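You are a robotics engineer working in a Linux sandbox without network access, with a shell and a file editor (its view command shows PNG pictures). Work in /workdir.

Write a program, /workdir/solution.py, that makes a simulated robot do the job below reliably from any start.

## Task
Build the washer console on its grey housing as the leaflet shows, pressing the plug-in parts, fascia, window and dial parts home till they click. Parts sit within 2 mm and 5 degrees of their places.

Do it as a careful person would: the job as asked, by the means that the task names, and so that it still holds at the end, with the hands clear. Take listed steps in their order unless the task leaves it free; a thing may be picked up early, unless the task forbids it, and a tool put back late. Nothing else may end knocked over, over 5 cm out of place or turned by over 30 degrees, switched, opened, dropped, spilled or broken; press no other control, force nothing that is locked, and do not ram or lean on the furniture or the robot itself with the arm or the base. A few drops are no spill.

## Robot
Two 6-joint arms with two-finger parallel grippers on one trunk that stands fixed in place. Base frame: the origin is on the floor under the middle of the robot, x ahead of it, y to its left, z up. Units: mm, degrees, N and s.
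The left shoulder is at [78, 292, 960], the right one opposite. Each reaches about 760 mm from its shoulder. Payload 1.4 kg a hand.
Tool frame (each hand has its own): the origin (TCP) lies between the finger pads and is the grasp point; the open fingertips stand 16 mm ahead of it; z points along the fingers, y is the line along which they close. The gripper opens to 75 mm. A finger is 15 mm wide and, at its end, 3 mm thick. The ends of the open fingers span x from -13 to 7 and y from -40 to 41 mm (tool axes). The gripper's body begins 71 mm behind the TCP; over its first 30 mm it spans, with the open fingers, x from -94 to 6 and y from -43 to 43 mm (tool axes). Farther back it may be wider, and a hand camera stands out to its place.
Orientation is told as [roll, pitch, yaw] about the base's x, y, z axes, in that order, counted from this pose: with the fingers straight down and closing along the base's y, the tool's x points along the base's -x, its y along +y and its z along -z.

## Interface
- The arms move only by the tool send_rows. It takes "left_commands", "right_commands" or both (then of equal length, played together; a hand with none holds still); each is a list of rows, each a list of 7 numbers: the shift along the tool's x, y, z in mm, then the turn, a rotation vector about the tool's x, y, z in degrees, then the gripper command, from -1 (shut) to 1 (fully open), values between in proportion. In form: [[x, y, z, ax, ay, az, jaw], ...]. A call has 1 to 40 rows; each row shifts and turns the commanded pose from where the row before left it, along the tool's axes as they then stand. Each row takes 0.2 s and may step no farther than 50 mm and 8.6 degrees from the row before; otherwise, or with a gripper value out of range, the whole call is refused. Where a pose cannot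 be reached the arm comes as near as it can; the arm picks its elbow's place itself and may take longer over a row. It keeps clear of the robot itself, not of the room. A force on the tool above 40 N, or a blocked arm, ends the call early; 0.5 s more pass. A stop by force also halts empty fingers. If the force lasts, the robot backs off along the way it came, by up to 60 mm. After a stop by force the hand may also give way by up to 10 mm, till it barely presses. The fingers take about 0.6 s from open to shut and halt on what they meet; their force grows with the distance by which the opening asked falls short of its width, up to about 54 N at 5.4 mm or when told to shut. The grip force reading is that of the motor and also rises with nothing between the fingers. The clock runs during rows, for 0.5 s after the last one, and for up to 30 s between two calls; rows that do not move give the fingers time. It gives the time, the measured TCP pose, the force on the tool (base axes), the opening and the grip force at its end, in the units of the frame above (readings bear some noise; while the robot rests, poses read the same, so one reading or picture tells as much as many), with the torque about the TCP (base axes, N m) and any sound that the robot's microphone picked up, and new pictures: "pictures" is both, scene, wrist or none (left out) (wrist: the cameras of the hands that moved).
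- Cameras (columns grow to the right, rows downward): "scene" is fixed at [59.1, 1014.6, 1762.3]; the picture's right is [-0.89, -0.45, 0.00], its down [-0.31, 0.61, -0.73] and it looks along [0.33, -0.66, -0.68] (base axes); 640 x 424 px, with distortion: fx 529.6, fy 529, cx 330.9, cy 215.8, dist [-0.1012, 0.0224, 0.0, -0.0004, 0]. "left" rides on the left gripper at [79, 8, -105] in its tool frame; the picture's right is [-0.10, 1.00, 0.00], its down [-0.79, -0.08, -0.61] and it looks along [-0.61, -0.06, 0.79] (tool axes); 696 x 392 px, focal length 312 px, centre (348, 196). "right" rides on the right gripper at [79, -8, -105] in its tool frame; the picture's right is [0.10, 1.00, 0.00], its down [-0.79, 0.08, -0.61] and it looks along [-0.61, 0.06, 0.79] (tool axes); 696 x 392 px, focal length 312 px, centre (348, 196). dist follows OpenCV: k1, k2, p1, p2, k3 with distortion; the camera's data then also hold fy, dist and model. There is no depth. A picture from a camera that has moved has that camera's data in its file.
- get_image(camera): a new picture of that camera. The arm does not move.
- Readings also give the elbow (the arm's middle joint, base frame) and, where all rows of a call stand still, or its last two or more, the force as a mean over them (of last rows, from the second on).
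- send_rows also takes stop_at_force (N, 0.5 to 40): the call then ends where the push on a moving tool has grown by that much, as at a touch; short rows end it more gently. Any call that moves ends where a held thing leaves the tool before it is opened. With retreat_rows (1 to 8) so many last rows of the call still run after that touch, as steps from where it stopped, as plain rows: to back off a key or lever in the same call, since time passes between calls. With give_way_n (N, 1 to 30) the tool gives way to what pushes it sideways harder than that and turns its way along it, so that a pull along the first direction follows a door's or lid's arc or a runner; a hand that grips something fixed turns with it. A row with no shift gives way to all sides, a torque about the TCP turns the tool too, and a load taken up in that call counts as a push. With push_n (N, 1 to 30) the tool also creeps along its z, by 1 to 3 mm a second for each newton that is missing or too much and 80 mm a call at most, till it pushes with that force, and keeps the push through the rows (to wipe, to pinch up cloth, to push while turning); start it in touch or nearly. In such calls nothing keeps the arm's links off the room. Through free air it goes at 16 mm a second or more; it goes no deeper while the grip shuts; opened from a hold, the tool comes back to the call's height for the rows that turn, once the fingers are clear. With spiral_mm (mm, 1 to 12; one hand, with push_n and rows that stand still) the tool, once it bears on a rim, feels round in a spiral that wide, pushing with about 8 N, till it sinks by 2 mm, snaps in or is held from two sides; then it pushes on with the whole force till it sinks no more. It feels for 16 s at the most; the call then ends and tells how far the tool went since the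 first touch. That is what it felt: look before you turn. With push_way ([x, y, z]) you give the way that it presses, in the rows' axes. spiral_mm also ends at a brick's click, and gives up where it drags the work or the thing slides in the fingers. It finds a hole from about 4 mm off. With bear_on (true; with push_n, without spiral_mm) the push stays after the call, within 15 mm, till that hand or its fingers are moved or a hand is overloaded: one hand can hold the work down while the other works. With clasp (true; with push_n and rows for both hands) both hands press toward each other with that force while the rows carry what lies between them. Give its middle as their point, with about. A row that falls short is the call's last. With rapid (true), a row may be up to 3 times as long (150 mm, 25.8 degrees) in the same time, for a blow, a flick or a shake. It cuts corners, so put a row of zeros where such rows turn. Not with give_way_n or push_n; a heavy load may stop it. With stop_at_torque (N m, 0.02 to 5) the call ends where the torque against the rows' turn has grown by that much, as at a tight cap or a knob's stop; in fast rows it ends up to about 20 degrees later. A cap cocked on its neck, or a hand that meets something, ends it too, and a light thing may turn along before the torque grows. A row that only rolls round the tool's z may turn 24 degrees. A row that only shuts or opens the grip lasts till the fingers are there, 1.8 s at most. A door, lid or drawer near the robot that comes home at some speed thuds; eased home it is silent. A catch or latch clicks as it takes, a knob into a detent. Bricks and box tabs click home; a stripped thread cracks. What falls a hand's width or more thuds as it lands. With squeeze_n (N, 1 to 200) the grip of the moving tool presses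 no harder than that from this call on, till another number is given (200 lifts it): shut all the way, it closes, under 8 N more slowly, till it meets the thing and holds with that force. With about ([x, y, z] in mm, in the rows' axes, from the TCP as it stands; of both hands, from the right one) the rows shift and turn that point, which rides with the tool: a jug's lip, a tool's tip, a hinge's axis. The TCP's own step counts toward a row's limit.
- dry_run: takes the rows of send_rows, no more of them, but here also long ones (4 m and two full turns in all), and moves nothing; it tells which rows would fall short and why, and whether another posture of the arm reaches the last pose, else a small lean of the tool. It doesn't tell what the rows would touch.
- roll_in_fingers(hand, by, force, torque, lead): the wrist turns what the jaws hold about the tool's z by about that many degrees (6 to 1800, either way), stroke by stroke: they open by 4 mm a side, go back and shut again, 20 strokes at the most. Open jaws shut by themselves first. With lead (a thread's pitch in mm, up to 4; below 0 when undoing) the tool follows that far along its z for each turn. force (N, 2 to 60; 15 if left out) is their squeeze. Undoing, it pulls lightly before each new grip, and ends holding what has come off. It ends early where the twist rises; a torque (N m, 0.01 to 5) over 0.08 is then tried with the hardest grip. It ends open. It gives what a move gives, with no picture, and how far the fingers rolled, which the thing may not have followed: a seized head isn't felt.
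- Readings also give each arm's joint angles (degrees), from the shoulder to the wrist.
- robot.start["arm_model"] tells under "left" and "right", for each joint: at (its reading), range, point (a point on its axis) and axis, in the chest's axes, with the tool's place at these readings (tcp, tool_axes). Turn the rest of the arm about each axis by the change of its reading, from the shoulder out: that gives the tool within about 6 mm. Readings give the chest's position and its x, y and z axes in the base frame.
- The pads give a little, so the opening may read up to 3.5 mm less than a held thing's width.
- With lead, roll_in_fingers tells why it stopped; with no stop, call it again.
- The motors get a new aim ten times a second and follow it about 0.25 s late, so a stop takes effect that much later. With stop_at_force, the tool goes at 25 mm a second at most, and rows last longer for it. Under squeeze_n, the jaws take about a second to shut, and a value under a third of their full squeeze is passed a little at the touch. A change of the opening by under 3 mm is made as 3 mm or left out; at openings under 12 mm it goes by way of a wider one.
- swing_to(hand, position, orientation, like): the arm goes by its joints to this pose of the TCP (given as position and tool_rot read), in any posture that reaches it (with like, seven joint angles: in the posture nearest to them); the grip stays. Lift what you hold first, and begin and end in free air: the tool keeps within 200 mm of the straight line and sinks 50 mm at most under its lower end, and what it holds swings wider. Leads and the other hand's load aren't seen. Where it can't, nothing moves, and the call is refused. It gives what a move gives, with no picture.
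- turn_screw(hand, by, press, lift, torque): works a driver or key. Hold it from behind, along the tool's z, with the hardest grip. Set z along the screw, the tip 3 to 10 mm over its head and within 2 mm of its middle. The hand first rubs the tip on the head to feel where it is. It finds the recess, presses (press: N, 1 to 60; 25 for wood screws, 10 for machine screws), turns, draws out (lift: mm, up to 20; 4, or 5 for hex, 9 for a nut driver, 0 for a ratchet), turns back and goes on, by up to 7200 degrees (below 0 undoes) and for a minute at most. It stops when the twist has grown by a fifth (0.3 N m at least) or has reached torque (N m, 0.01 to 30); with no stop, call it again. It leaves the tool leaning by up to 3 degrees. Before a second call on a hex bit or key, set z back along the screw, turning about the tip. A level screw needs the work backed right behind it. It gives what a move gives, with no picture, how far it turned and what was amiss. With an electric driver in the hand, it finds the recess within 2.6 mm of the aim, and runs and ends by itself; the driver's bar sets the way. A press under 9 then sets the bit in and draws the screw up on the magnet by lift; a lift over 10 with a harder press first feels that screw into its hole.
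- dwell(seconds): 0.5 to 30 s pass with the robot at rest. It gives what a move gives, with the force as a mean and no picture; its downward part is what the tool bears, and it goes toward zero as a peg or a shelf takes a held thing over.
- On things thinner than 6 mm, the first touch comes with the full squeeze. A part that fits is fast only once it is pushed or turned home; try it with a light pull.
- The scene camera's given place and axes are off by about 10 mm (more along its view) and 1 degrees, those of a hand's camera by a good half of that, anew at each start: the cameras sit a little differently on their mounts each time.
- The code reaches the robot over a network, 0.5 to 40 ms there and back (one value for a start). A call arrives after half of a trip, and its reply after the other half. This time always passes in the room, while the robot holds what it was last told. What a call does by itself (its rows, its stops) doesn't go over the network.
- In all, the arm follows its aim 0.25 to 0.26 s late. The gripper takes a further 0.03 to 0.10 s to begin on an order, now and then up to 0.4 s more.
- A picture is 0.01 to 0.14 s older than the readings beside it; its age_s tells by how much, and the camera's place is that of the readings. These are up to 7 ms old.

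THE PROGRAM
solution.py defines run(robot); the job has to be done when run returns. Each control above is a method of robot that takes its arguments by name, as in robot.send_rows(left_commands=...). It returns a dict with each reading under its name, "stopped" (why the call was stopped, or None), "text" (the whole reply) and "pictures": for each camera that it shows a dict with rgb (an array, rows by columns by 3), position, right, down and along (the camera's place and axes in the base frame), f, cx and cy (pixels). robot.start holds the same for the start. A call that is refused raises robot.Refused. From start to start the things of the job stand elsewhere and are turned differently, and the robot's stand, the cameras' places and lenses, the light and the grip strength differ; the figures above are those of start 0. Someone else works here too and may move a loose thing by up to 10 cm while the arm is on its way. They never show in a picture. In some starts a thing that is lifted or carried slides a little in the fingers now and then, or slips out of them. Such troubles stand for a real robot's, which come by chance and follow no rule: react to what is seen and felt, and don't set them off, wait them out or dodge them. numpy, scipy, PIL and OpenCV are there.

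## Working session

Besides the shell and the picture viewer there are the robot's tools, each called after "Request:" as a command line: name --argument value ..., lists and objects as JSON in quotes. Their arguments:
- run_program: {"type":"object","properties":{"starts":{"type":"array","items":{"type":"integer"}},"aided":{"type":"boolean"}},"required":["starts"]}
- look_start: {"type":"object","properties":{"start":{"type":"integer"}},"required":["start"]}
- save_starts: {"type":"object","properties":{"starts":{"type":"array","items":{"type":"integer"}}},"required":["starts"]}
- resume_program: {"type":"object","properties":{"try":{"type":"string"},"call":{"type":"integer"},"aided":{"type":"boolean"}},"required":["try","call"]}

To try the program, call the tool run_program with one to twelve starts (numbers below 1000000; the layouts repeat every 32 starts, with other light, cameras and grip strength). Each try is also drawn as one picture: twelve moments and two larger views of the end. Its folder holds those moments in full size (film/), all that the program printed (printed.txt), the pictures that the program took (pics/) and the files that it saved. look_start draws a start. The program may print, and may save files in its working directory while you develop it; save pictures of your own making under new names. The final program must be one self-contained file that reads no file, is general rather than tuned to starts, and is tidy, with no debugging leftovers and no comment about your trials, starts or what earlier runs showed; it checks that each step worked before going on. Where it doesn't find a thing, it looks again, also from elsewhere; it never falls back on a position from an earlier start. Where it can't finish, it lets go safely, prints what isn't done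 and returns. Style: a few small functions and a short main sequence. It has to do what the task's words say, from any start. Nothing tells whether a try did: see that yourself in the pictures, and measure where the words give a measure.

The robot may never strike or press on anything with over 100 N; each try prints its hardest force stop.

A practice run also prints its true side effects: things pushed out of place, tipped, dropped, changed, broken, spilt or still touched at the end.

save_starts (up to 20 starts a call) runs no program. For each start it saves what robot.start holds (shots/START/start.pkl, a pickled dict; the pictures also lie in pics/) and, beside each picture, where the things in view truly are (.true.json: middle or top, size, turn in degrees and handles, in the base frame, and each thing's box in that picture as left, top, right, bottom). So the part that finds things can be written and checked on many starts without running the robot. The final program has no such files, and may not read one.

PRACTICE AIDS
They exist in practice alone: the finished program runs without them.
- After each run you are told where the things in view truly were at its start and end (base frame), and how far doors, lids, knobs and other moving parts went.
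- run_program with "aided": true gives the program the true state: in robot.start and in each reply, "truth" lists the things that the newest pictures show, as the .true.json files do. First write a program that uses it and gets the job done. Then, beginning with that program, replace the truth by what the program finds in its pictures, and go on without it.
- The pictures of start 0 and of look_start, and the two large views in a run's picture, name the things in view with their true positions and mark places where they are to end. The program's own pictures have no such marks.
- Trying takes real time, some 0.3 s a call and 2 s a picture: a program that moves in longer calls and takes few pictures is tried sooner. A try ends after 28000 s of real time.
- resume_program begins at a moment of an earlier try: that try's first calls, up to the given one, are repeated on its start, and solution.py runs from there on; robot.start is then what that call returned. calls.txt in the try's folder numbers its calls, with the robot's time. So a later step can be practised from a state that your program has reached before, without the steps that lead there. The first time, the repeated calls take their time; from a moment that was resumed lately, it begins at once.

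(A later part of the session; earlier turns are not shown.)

```bash
cd /workdir; ls; ls src dev; wc -l src/*; cat src/a_geom.py src/b_solid.py src/c_parts.py
```

```text
__pycache__
dev
exp
geo.py
k1.py
k2.py
lst.py
mont.py
pics
rot.py
runs
shots
solution.py
src
start0
tri.py
v
zoom.py
dev:
armfit.py
back.py
bfit.py
bfit2.py
big0.pkl
big12.pkl
big18.pkl
big3.pkl
big31.pkl
big5.pkl
big7.pkl
big8.pkl
build.sh
cal1.py
cams0.pkl
cams12.pkl
cams18.pkl
cams3.pkl
cams31.pkl
cams5.pkl
cams7.pkl
cams8.pkl
colours.py
crop.py
crops.py
ed.py
ffit.py
fl1.pkl
gt0.pkl
gt12.pkl
gt18.pkl
gt3.pkl
gt31.pkl
gt5.pkl
gt7.pkl
gt8.pkl
harness.py
lib.py
ob1.pkl
ob2.pkl
ortho.py
par.pkl
pm.py
poses0.pkl
poses1.pkl
pr.sh
shape.py
show.py
small.py
small2.py
src0
src1
th0.pkl
th12.pkl
th18.pkl
th3.pkl
th31.pkl
th5.pkl
th7.pkl
th8.pkl
trace.py

src:
a_geom.py
b_solid.py
c_parts.py
d_view.py
e_arm.py
f_plan.py
g_see.py
h_calib.py
i_find.py
j_look.py
k_work.py
   90 src/a_geom.py
  142 src/b_solid.py
  200 src/c_parts.py
  217 src/d_view.py
  210 src/e_arm.py
  271 src/f_plan.py
   93 src/g_see.py
   85 src/h_calib.py
  208 src/i_find.py
  134 src/j_look.py
  215 src/k_work.py
 1865 total
"""Builds the washer console as its leaflet shows.

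Every part has a small solid model. The hand cameras fit these models to the edges in their pictures,
which gives where the hand, what it holds and the work truly are. Units: mm, N and degrees.
"""
import collections
import contextlib
import functools
import itertools
import re

import cv2
import numpy as np
from scipy import ndimage
from scipy.spatial import ConvexHull
from scipy.spatial.transform import Rotation

TABLE = 740.0
UP = np.array([0.0, 0.0, 1.0])


class Trouble(Exception):
    """Something did not work, and may be tried again."""


class Lost(Exception):
    """The job can't be finished."""


# ---------------------------------------------------------------- poses (4 x 4 matrices)

def shift(x=0.0, y=0.0, z=0.0):
    T = np.eye(4)
    T[:3, 3] = x, y, z
    return T


def turn(axis, degrees):
    """A turn, or an array of turns, about the x, y or z axis (0, 1, 2)."""
    c, s = np.cos(np.radians(degrees)), np.sin(np.radians(degrees))
    i, j = (axis + 1) % 3, (axis + 2) % 3
    T = np.zeros(np.shape(c) + (4, 4)) + np.eye(4)
    T[..., i, i], T[..., i, j], T[..., j, i], T[..., j, j] = c, -s, s, c
    return T


def twist(v):
    """The pose given by a shift and a rotation vector."""
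    T = shift(*v[:3])
    T[:3, :3] = cv2.Rodrigues(np.radians(np.asarray(v[3:], float)))[0]
    return T


def untwist(T):
    return np.r_[T[:3, 3], Rotation.from_matrix(T[:3, :3]).as_rotvec(degrees=True)]


def raised(T, by):
    return shift(z=by) @ T


def inv(T):
    out = np.eye(4)
    out[:3, :3] = T[:3, :3].T
    out[:3, 3] = -T[:3, :3].T @ T[:3, 3]
    return out


def apply(T, points):
    return np.asarray(points, float) @ T[:3, :3].T + T[:3, 3]


def length(v):
    return np.sqrt(np.sum(np.square(v), axis=-1))


def unit(v):
    return v / np.maximum(length(v), 1e-9)[..., None]


def heading(v):
    return np.degrees(np.arctan2(v[1], v[0]))


def angle(a, b):
    return np.degrees(np.arccos(np.clip(np.dot(a, b), -1, 1)))


def wrap(degrees):
    return (degrees + 180) % 360 - 180


# ---------------------------------------------------------------- solid models

class Solid:
    """A convex solid, less its holes. `disc` (x, y, radius) makes it an upright cylinder."""

    def __init__(self, corners, planes, lines, colour, holes=(), disc=None):
        self.corners, self.planes = np.array(corners, float), np.array(planes, float)
        self.lines, self.colour, self.holes, self.disc = lines, np.array(colour, float), holes, disc
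        self.middle = (self.corners.min(0) + self.corners.max(0)) / 2
        self.radius = length(self.corners - self.middle).max()
        self.rims, self.clear = self._rims(), SEE_THROUGH.get(colour, 0)

    def _rims(self):
        """Points on the sharp edges, with the edges' directions."""
        out = [np.zeros((0, 6))] + [line_points(a, b) for a, b in self.lines]
        if self.disc:
            x, y, r = self.disc
            a = np.linspace(0, 2 * np.pi, int(8 + 2 * round(r)), endpoint=False)
            c, s, o = np.cos(a), np.sin(a), 0 * a
            out += [np.c_[x + r * c, y + r * s, o + z, -s, c, o] for z in self.corners[[0, -1], 2]]
        return np.vstack(out)

    def edges(self, eye):
        """The edge points as seen from `eye`, with those of the holes."""
        out = [self.rims] + [hole.edges(eye) for hole in self.holes]
        if self.disc:
            x, y, r = self.disc
            far = np.hypot(eye[0] - x, eye[1] - y)
            for side in (-1, 1) if far > r else ():
                a = np.arctan2(eye[1] - y, eye[0] - x) + side * np.arccos(r / far)
                out.append(line_points(*[(x + r * np.cos(a), y + r * np.sin(a), z) for z in self.corners[[0, -1], 2]]))
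        return np.vstack(out)

    def span(self, eye, rays):
        """Where the rays enter and leave the solid, and its normals there."""
        rate = rays @ self.planes[:, :3].T
        rate[np.abs(rate) < 1e-9] = 1e-9
        t = (self.planes[:, 3] - self.planes[:, :3] @ eye) / rate
        near, far = np.where(rate < 0, t, -1e9), np.where(rate > 0, t, 1e9)
        t0, t1 = near.max(1), far.min(1)
        n0, n1 = self.planes[near.argmax(1), :3], self.planes[far.argmin(1), :3]
        if self.disc:
            off, flat = eye[:2] - self.disc[:2], rays[:, :2]
            a, b = np.sum(flat * flat, 1) + 1e-12, flat @ off
            square = b * b - a * (off @ off - self.disc[2] ** 2)
            root = np.sqrt(np.maximum(square, 0))
            for t, n, sign in ((t0, n0, -1), (t1, n1, 1)):
                side = (sign * root - b) / a
                on = sign * side < sign * t
                t[on] = side[on]
                n[on] = np.c_[(off + flat[on] * side[on, None]) / self.disc[2], np.zeros(on.sum())]
            t1[square <= 0] = -1e9
        return t0, t1, n0, n1

    def hit(self, eye, rays):
        """Distance to the surface along each ray (inf for a miss), its normal, and whether it is in a hole."""
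        t, leave, normal, _ = self.span(eye, rays)
        inner = np.zeros(len(rays), bool)
        for hole in self.holes:
            h0, h1, _, wall = hole.span(eye, rays)
            through = (h0 <= t + 1e-3) & (h1 > t)
            t[through], normal[through] = h1[through], -wall[through]
            inner |= through
        return np.where((t < leave - 1e-3) & (t > 0), t, np.inf), normal, inner

    def distance(self, points):
        """About how far the points lie outside the solid."""
        d = (points @ self.planes[:, :3].T - self.planes[:, 3]).max(1)
        return np.maximum(d, length(points[:, :2] - self.disc[:2]) - self.disc[2]) if self.disc else d


def line_points(a, b):
    a, b = np.array(a, float), np.array(b, float)
    size = round(length(b - a) / 4) * 4 + 1
    count = int(max(2, size / np.clip(size / 8, 2, 6)))
    part = (np.arange(count)[:, None] + 0.5) / count
    return np.c_[a + part * (b - a), np.tile(unit(b - a), (count, 1))]


def box(x, y, long, wide, z0, z1, colour=(0, 0, 0), holes=()):
    low, high = np.array([x - long / 2, y - wide / 2, z0]), np.array([x + long / 2, y + wide / 2, z1])
    corners = [np.where(pick, high, low) for pick in itertools.product((0, 1), repeat=3)]
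    lines = [(corners[i], corners[i + bit]) for bit in (1, 2, 4) for i in range(8) if not i & bit]
    return Solid(corners, np.r_[np.c_[np.eye(3), high], np.c_[-np.eye(3), -low]], lines, colour, holes)


def disc(x, y, across, z0, z1, colour=(0, 0, 0), holes=()):
    r, around = across / 2, np.linspace(0, 2 * np.pi, 12, endpoint=False)
    corners = [(x + r * np.cos(a), y + r * np.sin(a), z) for z in (z0, z1) for a in around]
    return Solid(corners, [(0, 0, 1, z1), (0, 0, -1, -z0)], [], colour, holes, (x, y, r))


def hull(corners, lines, colour):
    planes = np.unique(ConvexHull(corners).equations.round(4), axis=0) * [1, 1, 1, -1]
    return Solid(corners, planes, [(corners[i], corners[j]) for i, j in lines], colour)


def skin(solids, spacing):
    """Points on the boxes around the solids."""
    points = []
    for solid in solids:
        low, high = solid.corners.min(0), solid.corners.max(0)
        lines = [np.linspace(a, b, int((b - a) / spacing) + 2) for a, b in zip(low, high)]
        grid = np.stack(np.meshgrid(*lines), -1).reshape(-1, 3)
        points.append(grid[((grid == low) | (grid == high)).any(1)])
    return np.vstack(points)


class Body:
    """Solids at a pose."""

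    def __init__(self, solids, pose):
        self.solids, self.pose = solids, pose

    def corners(self):
        return apply(self.pose, np.vstack([solid.corners for solid in self.solids]))

    def distance(self, points):
        local = apply(inv(self.pose), points)
        return np.min([solid.distance(local) for solid in self.solids], axis=0)


def cast(bodies, eye, rays):
    """For each unit ray: how far it goes, the colour that it should meet, and which body (-1: the table)."""
    depth = np.where(rays[:, 2] < -1e-3, (TABLE - 1 - eye[2]) / np.minimum(rays[:, 2], -1e-3), 1e5)
    colour, which = np.tile(BLUE_TOP, (len(rays), 1)), np.full(len(rays), -1)
    for number, body in sorted(enumerate(bodies), key=lambda pair: pair[1].solids[0].clear):
        R, behind = body.pose[:3, :3], depth.copy() if body.solids[0].clear else depth
        local_eye, local = R.T @ (eye - body.pose[:3, 3]), rays @ R
        for solid in body.solids:
            to = solid.middle - local_eye
            near = np.flatnonzero(to @ to - (local @ to) ** 2 < solid.radius ** 2)
            if len(near):
                t, normal, inner = solid.hit(local_eye, local[near])
                first = t < behind[near]
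                up, near = (normal[first] @ R[2]).clip(-0.2)[:, None], near[first]
                light = (SIDE_LIGHT + (1 - SIDE_LIGHT) * up) * np.where(inner[first], 0.75, 1)[:, None]
                colour[near] += (solid.colour * light - colour[near]) * (1 - solid.clear)
                depth[near], which[near] = t[first], number
    return depth, colour, which


# ---------------------------------------------------------------- the things of the job
# Each is modelled as it stands when built in: x toward the dial, y away from the keys, z up from its foot.

BLUE_TOP, SIDE_LIGHT = np.array([103.0, 120, 139]), np.array([0.42, 0.445, 0.47])
BLACK, DARK, GREY, WHITE = (45, 46, 46), (61, 63, 63), (134, 139, 140), (222, 226, 227)
PAPER, CREAM, CHROME, SMOKED, HAZY = (230, 226, 208), (214, 212, 193), (175, 177, 175), (62, 78, 78), (60, 62, 66)
BRASS, PINK, GREEN, PURPLE = (160, 138, 75), (200, 159, 161), (58, 105, 72), (78, 69, 102)
ORANGE, YELLOW, TEAL, NAVY, SLATE = (198, 112, 57), (203, 182, 66), (94, 182, 178), (60, 83, 133), (86, 90, 92)
MIRROR = tuple(0.9 * BLUE_TOP / SIDE_LIGHT)
SEE_THROUGH = {SMOKED: 0.25, HAZY: 0.72}
KEY_COLOURS = {"red": (177, 64, 62), "blue": (60, 101, 168), "grey": (141, 146, 150), "green": (68, 152, 86)}
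KEYS = [(-63.5 + 21 * (i - 2.5), -11.5) for i in range(6)]
ROUND = 24


class Kind:
    """A kind of thing.

    turns: in how many ways it can be turned about z and look the same
    rests: the tilts, about x and then y, in which it can lie, the likeliest first
    grips: where the pads go (x, y, z), the width there, the closing line's heading and the fingers' depth
    entry: how far above its place it first meets what takes it
    loose: how far above its place it may be let go
    """

    def __init__(self, solids, colour, turns=1, rests=((0, 0),), grips=(), entry=0, loose=0, rough=False, lifts=(0,), vague=1):
        self.solids, self.colour, self.turns, self.grips = solids, np.array(colour, float), turns, grips
        self.entry, self.loose, self.rough, self.lifts, self.vague = entry, loose, rough, lifts, vague
        corners = np.vstack([solid.corners for solid in solids])
        self.middle = (corners.min(0) + corners.max(0)) / 2
        self.radius, self.height = length(corners - self.middle).max(), corners[:, 2].max()
        self.large = self.radius > 60
        self.level = 0 if rough else solids[0].corners[:, 2].max() if self.large else 5
        self.bulk = np.prod(np.sort(np.ptp(corners, axis=0))[1:]) * (0.8 if turns == ROUND else 1)
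        self.skin = skin(solids[:1], 40)
        self.foot = corners[corners[:, 2] < 0.1]
        self.foot_size = np.ptp(self.foot[:, :2], axis=0).min() / 2
        tilts = [turn(1, y) @ turn(0, x) @ shift(*-self.middle) for x, y in rests]
        self.rests = [shift(z=-apply(tilt, corners)[:, 2].min()) @ tilt for tilt in tilts]


def socket(x, y, outside, inside, top):
    shape = box if len(outside) == 2 else disc
    return shape(x, y, *outside, 1.6, top, BLACK, [shape(x, y, *inside, 1.6, top)])


def tube(outside, inside, z0, z1, colour):
    return disc(0, 0, outside, z0, z1, colour, [disc(0, 0, inside, z0, z1)])


def board_solids():
    return ([box(0, 0, 281, 47, 0, 1.6, GREEN, [disc(79, 16, 5.4, 0, 1.6)])]
            + [disc(x, y, 8.7, 1.6, 3.4, DARK) for x, y in KEYS]
            + [disc(x, -11.5, 4.2, 1.6, 16.2, CREAM) for x in (-131.5, 4.5)]
            + [socket(x, 12.2, (17, 11.7), (12, 6.5), 6.8) for x in (-118, -84)]
            + [socket(-52, 12.2, (18, 10), (13.2, 4.3), 6.8), socket(-25, 12.2, (13,), (6.9,), 6.8),
               socket(46, 6, (31, 10), (27.5, 4.3), 13.6), socket(110, 0, (24.7,), (11.8,), 6.6),
               box(5, 12.4, 21.5, 18, 1.6, 21, NAVY), box(5, 12.4, 13.6, 18.3, 1.6, 21.2, (195, 160, 75))])


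def housing_solids():
    return ([box(0, 0, 294, 60, 0, 3.3, GREY), box(0, 0, 288.3, 54.3, 3.3, 11, GREY, [box(0, 0, 282, 48, 3.3, 11)]),
             disc(79, 16, 4.7, 3.3, 16, KEY_COLOURS["red"])]
            + [box(x, 0, 4.1, 48, 3.3, 8, GREY) for x in (-135, -85, -35, 20, 60, 110, 135)])


def fascia_solids():
    holes = [disc(x, y, 15.1, 29, 32.2) for x, y in KEYS]
    holes += [disc(110, 0, 31.4, 29, 32.2), box(46, 0, 51.6, 27.7, 29, 32.2), box(0, 0, 289, 55, 0, 29.01)]
    return [box(0, 0, 294.3, 60.2, 0, 32.2, WHITE, holes)]


def frame_solids():
    holes = [disc(x + 63.5, 0, 14.4, 0, 11.5) for x, _ in KEYS] + [disc(x, 0, 5, 0, 11.5) for x in (-68, 68)]
    return [box(0, 0, 147.2, 22.3, 0, 11.5, CREAM, holes)]


def display_solids():
    loops = [(x, y) for x in (-11.3, 1.8, 13.2) for y in (-3.7, 3.7)]
    return ([box(0, 0, 50, 23.6, 6, 15.5, (200, 200, 195)), box(0, 0, 50.01, 23.61, 15.3, 15.6, BLACK), box(0, 6, 26, 3.6, 0, 6, BRASS),
             disc(-20.5, 6, 5, 15.6, 15.7, KEY_COLOURS["red"])]
            + [box(x, y, 8.6, 9.4, 15.6, 15.7, (170, 178, 172), [box(x, y, 4.8, 5.6, 15.65, 15.7)]) for x, y in loops])


def plug_in(long, wide, plug, colour):
    solids = [box(0, 0, long, wide, 5.4, 19.3, colour), box(0, 0, *plug, 0, 5.4, BRASS)]
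    grips = [(0, 0, 14.5, long, 0, 4), (0, 0, 13, long, 0, 2), (0, 0, 15.5, wide, 90, 4)]
    return Kind(solids, colour, 2, ((90, 0), (0, 0), (0, 90), (180, 0)), grips, entry=5.3)


def key(colour):
    return Kind([disc(0, 0, 13.5, 0, 28.4, colour)], colour, ROUND, ((0, 0), (90, 0)), [(0, 0, 24, 14, 0, 4), (0, 0, 22, 14, 0, 2)], 10, 3)


def wedge(wide, deep, high, colour):
    corners = [(x, y, z) for x in (-wide / 2, wide / 2) for y, z in ((0, 0), (deep / 2, high), (deep, 0))]
    return hull(corners, [(0, 3), (0, 1), (3, 4), (1, 4), (1, 2), (4, 5), (2, 5)], colour)


KINDS = {
    "housing": Kind(housing_solids(), GREY),
    "board": Kind(board_solids(), GREEN, grips=[(5, 12.4, 15, 21.5, 0, 7), (5, 12.4, 15, 18, 90, 7)], entry=11, lifts=(0, 12)),
    "key frame": Kind(frame_solids(), CREAM, 2, ((0, 0), (90, 0)), [(0, 0, 8, 22, 90, 4)], 15),
    "relay": plug_in(18.7, 14.3, (11.3, 4.6), ORANGE),
    "capacitor": plug_in(17.8, 10.3, (12.2, 2.8), YELLOW),
    "buzzer": Kind([disc(0, 0, 13.8, 5.5, 15.3, SLATE), disc(0, 0, 6.6, 0, 5.5, BRASS)], SLATE, ROUND,
                   ((0, 0), (90, 0), (180, 0)), [(0, 0, 11.5, 14, 0, 4), (0, 0, 11.5, 14, 0, 2)], 5.3),
    "display": Kind(display_solids(), BLACK, 1, ((22, 0), (-55, 0), (90, 0), (-90, 0), (180, 0)),
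                    [(0, 0, 12, 50, 0, 4), (0, 0, 12, 50, 0, 2), (0, 0, 12, 24, 90, 4), (0, 0, 12, 24, 90, 2)], 6, vague=1.5),
    "rotor": Kind([disc(0, 0, across, z0, z1, PURPLE) for across, z0, z1 in
                   ((25, 5.5, 16.3), (11, 0, 5.5), (13.7, 16.3, 33), (9, 33, 42.4))], PURPLE, ROUND,
                  ((107, 0), (0, 0), (38, 0)), [(0, 0, 27, 14, 0, 5), (0, 0, 27, 14, 0, 2), (0, 0, 12, 25, 0, 4)], 5.3),
    "light ring": Kind([tube(41, 25.6, 0, 21.6, TEAL)], TEAL, ROUND, ((0, 0), (90, 0)),
                       [(0, 0, 16, 41, 0, 6)], 17),
    "fascia": Kind(fascia_solids(), WHITE, grips=[(0, 0, 21, 60, 90, 9)], entry=8.5),
    "window": Kind([box(0, 0, 57.8, 33.2, 3.6, 8.3, HAZY), box(0, 0, 52.3, 27.6, 0, 3.6, SMOKED)], DARK, 2,
                   grips=[(0, 0, 6, 34, 90, 2), (0, 0, 6, 58, 0, 2)], entry=4, loose=1.5, vague=2),
    "bezel": Kind([tube(44, 24.2, 5.3, 9.3, MIRROR), tube(44.01, 24.2, 9.3, 9.5, CHROME), tube(30, 24.2, 0, 5.3, MIRROR)],
                  CHROME, ROUND, grips=[(0, 0, 7.5, 45, 0, 2)], entry=5, loose=2, vague=1.3),
    "knob": Kind([disc(0, 0, 33.6, 0, 18, WHITE, [disc(0, 0, 22.4, 13.3, 18)])], WHITE, ROUND,
                 ((0, 0), (90, 0), (180, 0)), [(0, 0, 12, 34, 0, 5)], 10),
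    "cap": Kind([disc(0, 0, 29, 3.8, 8.3, NAVY), disc(0, 0, 21, 0, 3.8, NAVY)], NAVY, ROUND,
                grips=[(0, 0, 6, 29, 0, 2)], entry=4, loose=2),
    **{name + " key": key(colour) for name, colour in KEY_COLOURS.items()},
    "plug tray": Kind([box(0, 0, 150, 104, 0, 12.2, PINK, [
        box(-50, -30, 12.2, 7.1, 4, 12.2), box(0, -30, 12.2, 7.1, 4, 12.2), box(50, -30, 13.3, 5.1, 4, 12.2),
        box(-30, 31, 27.5, 5.5, 4, 12.2), disc(50, 25, 8, 4, 12.2)])], PINK),
    "dial tray": Kind([box(0, 0, 156, 116, 0, 12.2, PINK, [
        disc(-40, 30, 32.8, 4, 12.2), disc(-40, -33, 13.1, 4, 12.2), disc(40, -33, 22.8, 4, 12.2),
        box(37, 31, 52, 28, 10, 12.2)])], PINK),
    "board rest": Kind([box(0, 0, 169, 12, 0, 4, DARK)] + [box(x, 0, 11.6, 35.4, 0, 11.4, DARK) for x in (-90, 90)], DARK, 2),
    "leaflet": Kind([wedge(421, 294, 263, PAPER)], PAPER, 2, rough=True),
    "bin": Kind([box(0, 0, 230, 142, 0, 130, DARK)], BLACK, 2, rough=True, vague=2.2),
}

# The leaflet's steps: the part, what takes it, its place there, and where it is pressed till it clicks.
STEPS = [
    ("board", "housing", (0, 0, 8), None),
    ("key frame", "board", (-63.5, -11.5, 1.6), None),
    ("relay", "board", (-118, 12.2, 1.5), (0, 0)),
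    ("relay", "board", (-84, 12.2, 1.5), (0, 0)),
    ("capacitor", "board", (-52, 12.2, 1.5), (0, 0)),
    ("buzzer", "board", (-25, 12.2, 1.5), (0, 0)),
    ("display", "board", (46, 0, 8.6), (0, 6)),
    ("rotor", "board", (110, 0, 1.5), (0, 0)),
    ("light ring", "board", (110, 0, 1.6), None),
    *[(colour + " key", "key frame", (x + 63.5, 0, 2), None)
      for colour, (x, _) in zip(("red", "blue", "grey", "grey", "grey", "green"), KEYS)],
    ("fascia", "housing", (0, 0, 3.3), (0, 0)),
    ("window", "fascia", (46, 0, 28.6), (0, 0)),
    ("bezel", "fascia", (110, 0, 27), (0, 0)),
    ("knob", "rotor", (0, 0, 33.5), (0, 0)),
    ("cap", "knob", (0, 0, 14), (0, 0)),
]


class Thing(Body):
    """A thing on the table or in a hand. `host` is what it has been built onto."""

    def __init__(self, name, pose):
        self.name, self.kind, self.host = name, KINDS[name], None
        super().__init__(self.kind.solids, pose)

    def middle(self):
        return apply(self.pose, self.kind.middle)


# ---------------------------------------------------------------- the gripper, in the tool's frame

FINGER = np.array([(16, -4, 2.9), (-10.7, -26, 7.6), (-53, -54, 25)])  # along it: z, rear edge's x, thickness
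PALM = [box(-43.5, 0, 101, 90, -110, -53, BLACK), box(-44, 0, 70, 70, -200, -110, BLACK),
        box(83, 0, 24, 44, -134, -108, BLACK), box(40, 0, 70, 36, -150, -120, BLACK)]


def finger_solids(width):
    solids = []
    for side, piece in itertools.product((-1, 1), (0, 1)):
        corners = [(x, side * (width / 2 + y), z) for z, rear, thick in FINGER[piece:piece + 2]
                   for x, y in ((6, 0), (6, thick), (rear, thick / 2), (rear, 0))]
        solids.append(hull(corners, [(1, 5), (3, 7), (0, 4)] + [(0, 1), (0, 3)] * (piece == 0), (60, 60, 60)))
    return solids


def finger_points(width, levels, spacing):
    points = []
    for z in levels:
        rear, thick = (np.interp(-z, -FINGER[:, 0], FINGER[:, i]) for i in (1, 2))
        points += [(x, side * (width / 2 + y), z) for side in (-1, 1)
                   for x in np.linspace(rear, 6, int((6 - rear) / spacing) + 2)
                   for y in np.linspace(0, thick, int(thick / spacing / 1.5) + 2)]
    return np.array(points)


@functools.cache
def hand_points(width):
    """Close points on the fingers' ends, and sparse ones on the rest of the hand."""
    return (finger_points(width, np.arange(16, -15, -3), 3),
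            np.vstack([finger_points(width, np.linspace(-20, -53, 4), 12), skin(PALM[::2], 16), skin(PALM[1::2], 25)]))
```

```bash
cd /workdir; cat src/d_view.py src/e_arm.py
```

```text
# ---------------------------------------------------------------- pictures and edge fitting

OPPONENT = np.array([[1 / 3, 1 / 3, 1 / 3], [1.2, -1.2, 0], [-0.7, -0.7, 1.4]], np.float32)
HUE = np.array([[-1, 0, 1], [-0.5, 1, -0.5], [1 / 3, 1 / 3, 1 / 3]], np.float32)


def hue(rgb):
    """How much bluer, greener and brighter a colour is than the table, as logarithms."""
    return np.log((np.asarray(rgb, np.float32) + 8) / (BLUE_TOP + 8).astype(np.float32)) @ HUE.T


def unlike(hues, rgb, vague=1):
    """From 0 where the hues may be those of this colour in some light, to 1."""
    wanted = hue(rgb)
    vivid = np.minimum(length(wanted[..., :2]), length((wanted - hue(GREY))[..., :2]))
    room = np.float32([0.055, 0.03, 0.5]) + vivid[..., None] * np.float32([0.28, 0.18, 0])
    return np.minimum(length((hues - wanted) / room) / (3 * vague), 1) ** 2


class View:
    """A picture, with its colours scaled so that the table has its usual blue, and the camera's pose."""

    def __init__(self, picture, pose=None):
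        self.focal = np.array([picture["f"], picture.get("fy", picture["f"])])
        self.centre = np.array([picture["cx"], picture["cy"]])
        self.pose = told_pose(picture) if pose is None else pose
        rgb = np.asarray(picture["rgb"], np.float32)
        if "dist" in picture:
            K = np.array([[self.focal[0], 0, self.centre[0]], [0, self.focal[1], self.centre[1]], [0, 0, 1]])
            rgb = cv2.undistort(rgb, K, np.array(picture["dist"], float))
        self.rgb = cv2.GaussianBlur(rgb * (BLUE_TOP / table_colour(rgb)).astype(np.float32), (0, 0), 0.6)
        self.tones, self.hues = self.rgb @ OPPONENT.T, hue(self.rgb)
        self.size = np.array(rgb.shape[1::-1])
        self.riders = []

    def project(self, points):
        local = apply(inv(self.pose), points)
        return local[..., :2] / np.maximum(local[..., 2:], 1) * self.focal + self.centre

    def rays(self, pixels):
        flat = (np.asarray(pixels, float) - self.centre) / self.focal
        return unit(np.c_[flat, np.ones(len(flat))]) @ self.pose[:3, :3].T

    def on_level(self, pixels, z):
        rays = self.rays(pixels)
        return self.pose[:3, 3] + rays * ((z - self.pose[2, 3]) / np.minimum(rays[:, 2:], -1e-3))

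    def shows(self, pixels, margin=3):
        return np.all((pixels >= margin) & (pixels <= self.size - 1 - margin), axis=-1)

    def carried(self):
        """The fingers and what they hold, which ride with the camera."""
        return [Body(rider.solids, self.pose @ rider.pose) for rider in self.riders]


def told_pose(picture):
    T = shift(*picture["position"])
    T[:3, :3] = Rotation.from_matrix(np.c_[picture["right"], picture["down"], picture["along"]]).as_matrix()
    return T


def table_colour(rgb):
    """The colour of the well lit parts of the blue table top."""
    small = cv2.resize(rgb, None, fx=0.2, fy=0.2, interpolation=cv2.INTER_AREA).reshape(-1, 3) + 1
    hue = np.log(small[:, [0, 2]] / small[:, 1:2])
    usual = np.log(BLUE_TOP[[0, 2]] / BLUE_TOP[1])
    near = np.ones(len(small), bool)
    for width in (0.19, 0.13, 0.09, 0.07):
        close = (length(hue - usual) < width) & (hue[:, 1] - hue[:, 0] > 0.17) & (small[:, 1] > 50)
        if close.sum() > 30:
            near, usual = close, np.median(hue[close], axis=0)
    return np.exp([usual[0], 0, usual[1]]) * np.percentile(small[near, 1], 60)


def sample(image, pixels):
    count = pixels.size // 2
    rows = np.resize(pixels.astype(np.float32), (count // 256 + 1, 256, 2))
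    found = cv2.remap(image, rows, None, cv2.INTER_LINEAR, borderMode=cv2.BORDER_REPLICATE)
    return found.reshape(-1, *image.shape[2:])[:count].reshape(pixels.shape[:-1] + image.shape[2:])


class Outline:
    """The edges of a body that a view should show, and the step in colour expected across each."""

    def __init__(self, view, body, others=(), riders=True):
        self.view, self.body = view, body
        eye = view.pose[:3, 3]
        edges = np.vstack([solid.edges(apply(inv(body.pose), eye)) for solid in body.solids])
        self.local, self.along = edges[:, :3], edges[:, 3:]
        ahead = (apply(body.pose, self.local) - eye) @ view.pose[:3, 2] > 30
        self.keep(ahead & view.shows(self.pixels()[0], 5))
        pixels, normal = self.pixels()
        bodies = [body, *others] + (view.carried() if riders else [])
        rays = view.rays(np.vstack([pixels + k * normal for k in (-0.7, 0.7, -3.5, 3.5)]))
        depth, colour, which = (a.reshape(4, len(pixels), *a.shape[1:]) for a in cast(bodies, eye, rays))
        gap = depth - length(apply(body.pose, self.local) - eye)
        own = (which[:2] == 0) & (np.abs(gap[:2]) < 6)
        covered = ((which > 0) & (gap < -6)).any(0) | (gap[:2] < -6).all(0) | (gap[:2] < -12).any(0)
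        self.step = (colour[1] - colour[0]) @ OPPONENT.T
        self.keep(own.any(0) & ~covered & (length(self.step) > 12))

    def keep(self, which):
        for name in ("local", "along", "step"):
            if hasattr(self, name):
                setattr(self, name, getattr(self, name)[which])

    def pixels(self):
        """Where the edges lie in the picture, and their normals there."""
        at = self.view.project(apply(self.body.pose, self.local))
        way = unit(self.view.project(apply(self.body.pose, self.local + 0.1 * self.along)) - at)
        return at, way[:, ::-1] * [1, -1]

    def profiles(self, reach):
        """Offsets along the normals; at each, the colour gradient as expected, and how like the edge it is."""
        at, normal = self.pixels()
        offsets = np.arange(-2 * reach - 2, 2 * reach + 3) / 2
        line = at[:, None] + offsets[:, None] * normal[:, None]
        side = (normal[:, ::-1] * [1, -1])[:, None]
        tones = sum(sample(self.view.tones, line + k * side) for k in (-1, 0, 1)) / 3
        change = tones[:, 4:] - tones[:, :-4]
        rise = np.einsum("nsc,nc->ns", change, unit(self.step))
        like = np.clip(rise / (length(change) + 2), 0, 1) * np.tanh(rise.clip(0) / (0.2 * length(self.step)[:, None] + 4))
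        return offsets[2:-2], rise, like

    def measure(self, reach):
        """Finds each edge within `reach` pixels; keeps its line in the picture and a weight."""
        at, self.normal = self.pixels()
        self.weight, self.level = np.zeros(len(at)), np.zeros(len(at))
        if len(at):
            offsets, rise, like = self.profiles(reach + 1)
            peak = (rise[:, 1:-1] >= rise[:, :-2]) & (rise[:, 1:-1] > rise[:, 2:])
            strong = np.sqrt(rise.clip(0) / np.maximum(rise.max(1, keepdims=True), 1))
            merit = (like * strong * np.exp(-0.5 * (offsets / (reach + 1)) ** 2))[:, 1:-1] * peak
            rows, best = np.arange(len(at)), merit.argmax(1) + 1
            a, b, c = (rise[rows, best + k] for k in (-1, 0, 1))
            found = offsets[best] + 0.25 * np.clip((a - c) / np.minimum(a - 2 * b + c, -1e-6), -1, 1)
            self.level = np.sum(at * self.normal, 1) + found
            self.weight = like[rows, best] ** 2 * (merit.max(1) > 0.1)

    def misses(self):
        """How far, in pixels, each edge lies from where it was found, and the gradient of that in space."""
        points = apply(self.body.pose, self.local)
        local = apply(inv(self.view.pose), points)
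        scaled = self.normal * self.view.focal / local[:, 2:]
        gradient = np.c_[scaled, -np.sum(scaled * local[:, :2], 1) / local[:, 2]] @ self.view.pose[:3, :3].T
        return np.sum(self.view.project(points) * self.normal, 1) - self.level, points, gradient

    def support(self):
        """The share of the expected edges that the picture shows at their places."""
        if not len(self.local):
            return 0.0
        self.measure(2)
        return float(np.mean(np.sqrt(self.weight) * np.exp(-0.5 * (self.misses()[0] / 0.9) ** 2)))


class Free:
    """Lets views or bodies move together in a fit, by about `sigma` along and about the axes of `frame`."""

    def __init__(self, owners, sigma, frame):
        self.owners, self.sigma, self.frame = owners, np.maximum(sigma, 1e-3), twist(untwist(frame))
        self.value = np.zeros(6)

    def nudge(self, step):
        self.value = self.value + step
        move = self.frame @ twist(step) @ inv(self.frame)
        for owner in self.owners:
            owner.pose = move @ owner.pose

    def motions(self):
        """How each owner shifts and turns about the base's axes for a unit step of each value."""
        R, M = self.frame[:3, :3], np.zeros((6, 6))
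        M[:3, :3], M[3:, 3:], M[:3, 3:] = R, R, np.radians(np.cross(self.frame[:3, 3], R.T).T)
        return {owner: M for owner in self.owners}


def fit(outlines, frees, reaches=(6, 4, 3, 2, 2), noise=0.7):
    """Moves what is free till the outlines lie on the edges of their pictures. Gives the covariance."""
    prior = np.concatenate([free.sigma for free in frees]) ** -2.0
    ends = np.cumsum([0] + [len(free.sigma) for free in frees])
    for reach in reaches:
        motion = collections.defaultdict(lambda: np.zeros((6, len(prior))))
        for free, first, last in zip(frees, ends, ends[1:]):
            for owner, M in free.motions().items():
                motion[owner][:, first:last] = M
        for outline in outlines:
            outline.measure(reach)
        for scale in (reach, reach / 2, reach / 4):
            H, g = np.diag(prior), prior * np.concatenate([free.value for free in frees])
            for outline in outlines:
                miss, points, gradient = outline.misses()
                J, M = np.c_[gradient, np.radians(np.cross(points, gradient))], motion[outline.body] - motion[outline.view]
                weight = outline.weight / (1 + (miss / scale) ** 2) ** 2 / (noise * max(1, scale)) ** 2
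                H += M.T @ (J.T @ (J * weight[:, None])) @ M
                g += M.T @ (J.T @ (weight * miss))
            for free, step in zip(frees, np.split(np.linalg.solve(H, -g), ends[1:-1])):
                free.nudge(step)
    return np.linalg.inv(H)


def best_shift(outlines, reach, stride=1):
    """The shift in pixels at which the outlines of one view meet the most edges, and the share that they meet."""
    at, normal = (np.vstack(a) for a in zip(*[outline.pixels() for outline in outlines]))
    step = np.vstack([outline.step for outline in outlines])
    if len(at) < 5:
        return np.zeros(2), 0.0
    few = slice(None, None, 1 + len(at) // 300)
    at, normal, step, tones = at[few], normal[few], step[few], outlines[0].view.tones
    span = np.arange(-reach, reach + 1, stride)
    shifts = np.stack(np.meshgrid(span, span), -1).reshape(-1, 2)
    grid, across = at[:, None] + shifts, (0.8 + 0.4 * stride) * normal[:, None]
    change = sample(tones, grid + across) - sample(tones, grid - across)
    rise = np.einsum("nsc,nc->ns", change, unit(step).astype(np.float32)).clip(0)
    score = np.mean(rise / (length(change) + 2) * np.tanh(rise / (0.3 * length(step)[:, None] + 4)), axis=0)
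    best = np.argmax(score * (1 - 0.1 * (length(shifts) / reach) ** 2))
    return shifts[best].astype(float), float(score[best])


# ---------------------------------------------------------------- the arms

LOW, HIGH = np.array([-148, -88, 2, -88, 2, -118]), np.array([173, 118, 175, 88, 178, 118])
DOWN = np.diag([-1.0, 1, -1, 1])
WRIST_TO_TCP = np.array([44, 0, 166.3])
NARROW = -0.8  # the jaw command with which the fingers hide least
PLAY = 0.11  # degrees, in the first joint
STIFFNESS = np.array([80, 80, 80, 10, 10, 10])  # N m per radian
SAG = np.array([1.46, 2.8, 2.3, 10])  # degrees per metre of lever
SHAKE = np.array([0.6, 1, -1, 1.2, 1.2, 1.2])


def links(sign, q):
    """The frames of shoulder, elbow, wrist, hand and tool. `sign` is 1 for the left arm, -1 for the right."""
    q = np.moveaxis(q, -1, 0)
    shoulder = shift(60, 300 * sign, 960) @ turn(2, -sign * q[0]) @ shift(20) @ turn(1, q[1])
    elbow = shoulder @ shift(z=264) @ turn(1, q[2] - 90)
    wrist = elbow @ shift(245, 0, 60) @ turn(1, q[3] - 90)
    hand = wrist @ shift(z=-74) @ turn(0, sign * (q[4] - 90)) @ turn(2, sign * q[5])
    return np.array([shoulder, elbow, wrist, hand, hand @ DOWN @ shift(*WRIST_TO_TCP)])


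def joints(sign, poses):
    """The joint angles for tool poses; nan where they are too far."""
    R = poses[..., :3, :3]
    x, y, z = np.moveaxis(poses[..., :3, 3] - R @ WRIST_TO_TCP - [60, 300 * sign, 960], -1, 0)
    way = np.arctan2(y, x)
    c, s, M = np.cos(way)[..., None], np.sin(way)[..., None], R * [-1, 1, -1]
    ahead, across = c * M[..., 0, :] + s * M[..., 1, :], c * M[..., 1, :] - s * M[..., 0, :]
    pitch = np.arctan2(ahead[..., 2], M[..., 2, 2])
    out, up = np.hypot(x, y) - 20 + 74 * np.sin(pitch), z + 74 * np.cos(pitch)
    far, forearm = np.hypot(out, up), np.hypot(245, 60)
    with np.errstate(invalid="ignore"):
        inner = np.arccos((264 ** 2 + forearm ** 2 - far ** 2) / (2 * 264 * forearm))
        shoulder = np.arctan2(out, up) - np.arccos((264 ** 2 + far ** 2 - forearm ** 2) / (2 * 264 * far))
    elbow = np.pi - inner + np.arctan2(60, 245)
    return np.degrees(np.stack([-sign * way, shoulder, elbow, pitch - shoulder - elbow + np.pi,
                                np.pi / 2 - sign * np.arcsin(across[..., 2].clip(-1, 1)),
                                sign * np.arctan2(across[..., 0], across[..., 1])], -1))


def usual_mount(sign):
    """The camera's pose in the tool's frame."""
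    right, down = np.array([-0.0975 * sign, 0.9952, 0.001]), np.array([-0.7872, -0.077 * sign, -0.6118])
    T = shift(79, 8 * sign, -105)
    T[:3, :3] = Rotation.from_matrix(np.c_[right, down, np.cross(right, down)]).as_matrix()
    return T


def between(a, b, step, degrees):
    """Poses on the straight way from a to b, no farther apart than `step` and `degrees`."""
    way = untwist(inv(a) @ b)
    count = int(np.ceil(max(length(way[:3]) / step, length(way[3:]) / degrees, 1e-9)))
    return [a @ twist(way * (i + 1) / count) for i in range(count)]


class Arm:
    """One arm. Its methods take and give true poses: `flaws` turns them into the poses that the robot reads.

    The flaws are the six joints' offsets, more sag in the wrist, and the shift and pitch of the arm's foot.
    `drift` is what the pictures add to them near the place where the hand works.
    """

    def __init__(self, robot, side):
        self.robot, self.side, self.sign = robot, side, 1 if side == "left" else -1
        self.flaws, self.play, self.q, self.mount = np.zeros(11), 0.0, None, usual_mount(self.sign)
        self.held, self.in_hand, self.view, self.clicks, self.drift = None, None, None, 0, np.eye(4)
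        self.setbacks = []  # tool poses at which something went wrong, and how much to shun each
        self.read(robot.start)
        self.aim, self.jaw = self.told, 1.0

    def read(self, reply):
        self.reply, self.width = reply, reply[self.side + "_grip_width"]
        self.force = np.array(reply[self.side + "_contact_force"])
        self.told = shift(*reply[self.side + "_position"])
        self.told[:3, :3] = Rotation.from_euler("xyz", reply[self.side + "_tool_rot"], degrees=True).as_matrix()
        self.told = self.told @ DOWN
        before, self.q = self.q, joints(self.sign, self.told)
        if before is not None:
            self.play = np.clip(self.play + before[0] - self.q[0], -PLAY, PLAY)
        if self.held:
            self.held.pose = self.tool() @ self.in_hand

    def bend(self, q):
        """By how much the true joint angles differ from their readings."""
        frames = links(self.sign, q)[:, :3]
        axes = [frames[0, :, 1]] * 3 + [self.sign * frames[2, :, 0]]
        lever = np.sum(np.cross(UP, frames[3:, :, 3].mean(0) - frames[:4, :, 3]) * axes, 1) / 1000
        return self.flaws[:6] + np.r_[0, -0.3 * np.eye(4)[1] + (SAG + self.flaws[6] * np.eye(4)[2]) * lever, 0]

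    def stand(self):
        """How the whole arm is displaced. The readings hide most of what the wrist's offsets do to the TCP."""
        pitch, roll, spin = self.flaws[3:6]
        hidden = [1.7 + 4.25 * pitch, self.sign * (0.5 - 1.1 * roll + 0.55 * spin), 0.4 - 0.55 * pitch]
        foot = shift(60, 300 * self.sign, 960)
        return foot @ shift(*(hidden + self.flaws[7:10])) @ turn(1, self.flaws[10] - 0.9) @ inv(foot)

    def tool_at(self, q, play):
        return self.stand() @ links(self.sign, q + self.bend(q) + [play, 0, 0, 0, 0, 0])[-1]

    def tool(self):
        return self.drift @ self.tool_at(self.q, self.play)

    def as_told(self, pose):
        q = joints(self.sign, inv(self.drift @ self.stand()) @ pose)
        if np.isnan(q).any():
            raise Trouble("a pose is out of reach")
        return links(self.sign, q - self.bend(q - self.bend(q)))[-1]

    def rows(self, poses):
        return [[*map(float, untwist(inv(a) @ b)), self.jaw] for a, b in itertools.pairwise([self.aim, *poses])]

    def send(self, aims, step=40, **options):
        """Moves through poses as the robot reads them."""
        poses = [pose for a, b in itertools.pairwise([self.aim, *aims]) for pose in between(a, b, step, 8)]
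        for some in (poses[first:first + 40] for first in range(0, len(poses), 40)):
            self.read(self.robot.send_rows(**{self.side + "_commands": self.rows(some)}, **options))
            self.clicks += any(sound in str(self.reply.get("heard")) for sound in ("click", "snap"))
            short = re.search(r"out of reach.*?row (\d+)", self.reply["text"])
            self.aim = self.told if self.reply["stopped"] else some[int(short[1]) - 1 if short else -1]
            if self.reply["stopped"] or short:
                raise Trouble(self.reply["stopped"] or "a pose is out of reach")

    def can_follow(self, poses):
        rows = self.rows([self.as_told(pose) for pose in poses[::-1 - len(poses) // 40][::-1]])
        return "short" not in self.robot.dry_run(**{self.side + "_commands": rows})["text"]

    def move(self, poses, step=40, **options):
        self.send([self.as_told(pose) for pose in poses], step, **options)

    def grip(self, width, **options):
        self.jaw = float(np.clip(width / 37.5 - 1, -1, 1))
        self.send([self.aim] * 2, **options)

    def shake(self, poses, sizes):
        """Moves through the poses with a small shake, which frees the joints from their friction."""
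        angles = joints(self.sign, np.array([self.as_told(pose) for pose in poses]))
        shaken = [links(self.sign, q + SHAKE * size * (-1) ** i)[-1] for i, (q, size) in enumerate(zip(angles, sizes))]
        self.send(shaken, step=30)
        self.play = 0.0
        self.read(self.reply)

    def ease(self, pose, size=0.8, last=0.1):
        """Goes straight to a pose near by, with a fading shake."""
        way = between(self.tool(), pose, 2, 1) + [pose] * 6
        self.shake(way, [*np.linspace(size, last, len(way) - 1), 0])

    def settle(self, pose, within=0.8, size=0.9, tries=3):
        """Comes to rest at a pose in free air, and learns how far from its aim the arm rests there."""
        for _ in range(tries):
            self.ease(pose, size)
            self.aim = self.aim @ twist(0.7 * untwist(inv(self.aim) @ self.told))
            if length((self.tool() - pose)[:3, 3] * [1, 1, 0.6]) < within:
                break

    def pressing(self, pose, point, force):
        """What to ask for, so that the soft arm at `pose` presses down on `point` with `force`.

        Where a plumb push would bend the arm too far, the push slants a little away from the shoulder.
        """
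        q, local = joints(self.sign, self.as_told(pose)), apply(inv(pose), point)
        at = np.array([apply(links(self.sign, q + d)[-1], local) for d in np.eye(7, 6) * 0.1])
        lever, outward = (at[:6] - at[6]) / np.radians(100), turn(2, -self.sign * q[0])[:3, 0]
        for slant in np.linspace(0, 0.3, 7):
            aim = links(self.sign, q + np.degrees(force * lever @ (slant * outward - UP) / STIFFNESS))[-1]
            if length((aim - pose)[:3, 3]) < 95:
                break
        return aim

    def press(self, pose, point, forces=(8, 14, 19, 24, 28, 31)):
        """Presses harder and harder till something clicks, and lets up. Gives whether it clicked."""
        clicks = self.clicks
        with contextlib.suppress(Trouble):
            for force in forces:
                if self.clicks == clicks:
                    self.send([self.pressing(pose, point, force)], step=7)
        self.move([pose], step=20)
        return self.clicks > clicks

    def look(self, reply=None):
        """Takes a picture, or the one in a reply."""
        view = View((reply or self.robot.get_image(camera=self.side))["pictures"][self.side])
        view.arm, view.q, view.play, view.width = self, self.q, self.play, self.width
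        self.view = view
        self.place(view)
        return view

    def place(self, view):
        """Works out where the camera was for one of its views."""
        view.pose = self.drift @ self.tool_at(view.q, view.play) @ self.mount
        view.riders = [Body(finger_solids(view.width) + PALM[:1], inv(self.mount))]

    def hand(self):
        return Body(finger_solids(self.width) + PALM, self.tool())

    def balls(self, pose):
        """Centres and radii of balls that cover the arm and its load, with the tool at `pose`."""
        shoulder, elbow, wrist, hand, _ = links(self.sign, joints(self.sign, pose))[:, :3, 3]
        centres = np.vstack([np.linspace(shoulder, elbow, 4), np.linspace(elbow, wrist, 6), [hand],
                             apply(pose, [(-44, 0, -85), (-20, 0, -30), (0, 0, 5), (83, 0, -120), (30, 0, -135)])])
        radii = [55] * 4 + [50] * 6 + [50, 75, 35 + self.width / 3, 14 + self.width / 2, 30, 35]
        load = apply(pose @ self.in_hand, skin(self.held.solids[:1], 60)) if self.held else np.zeros((0, 3))
        return np.vstack([centres, load]), np.r_[radii, np.full(len(load), 25)]

    def gap(self, pose, other, other_pose=None):
        """How far the arm, with its tool at `pose`, stays from the other one."""
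        (mine, r), (theirs, s) = self.balls(pose), other.balls(other.tool() if other_pose is None else other_pose)
        return np.min(length(mine[:, None] - theirs) - r[:, None] - s)
```

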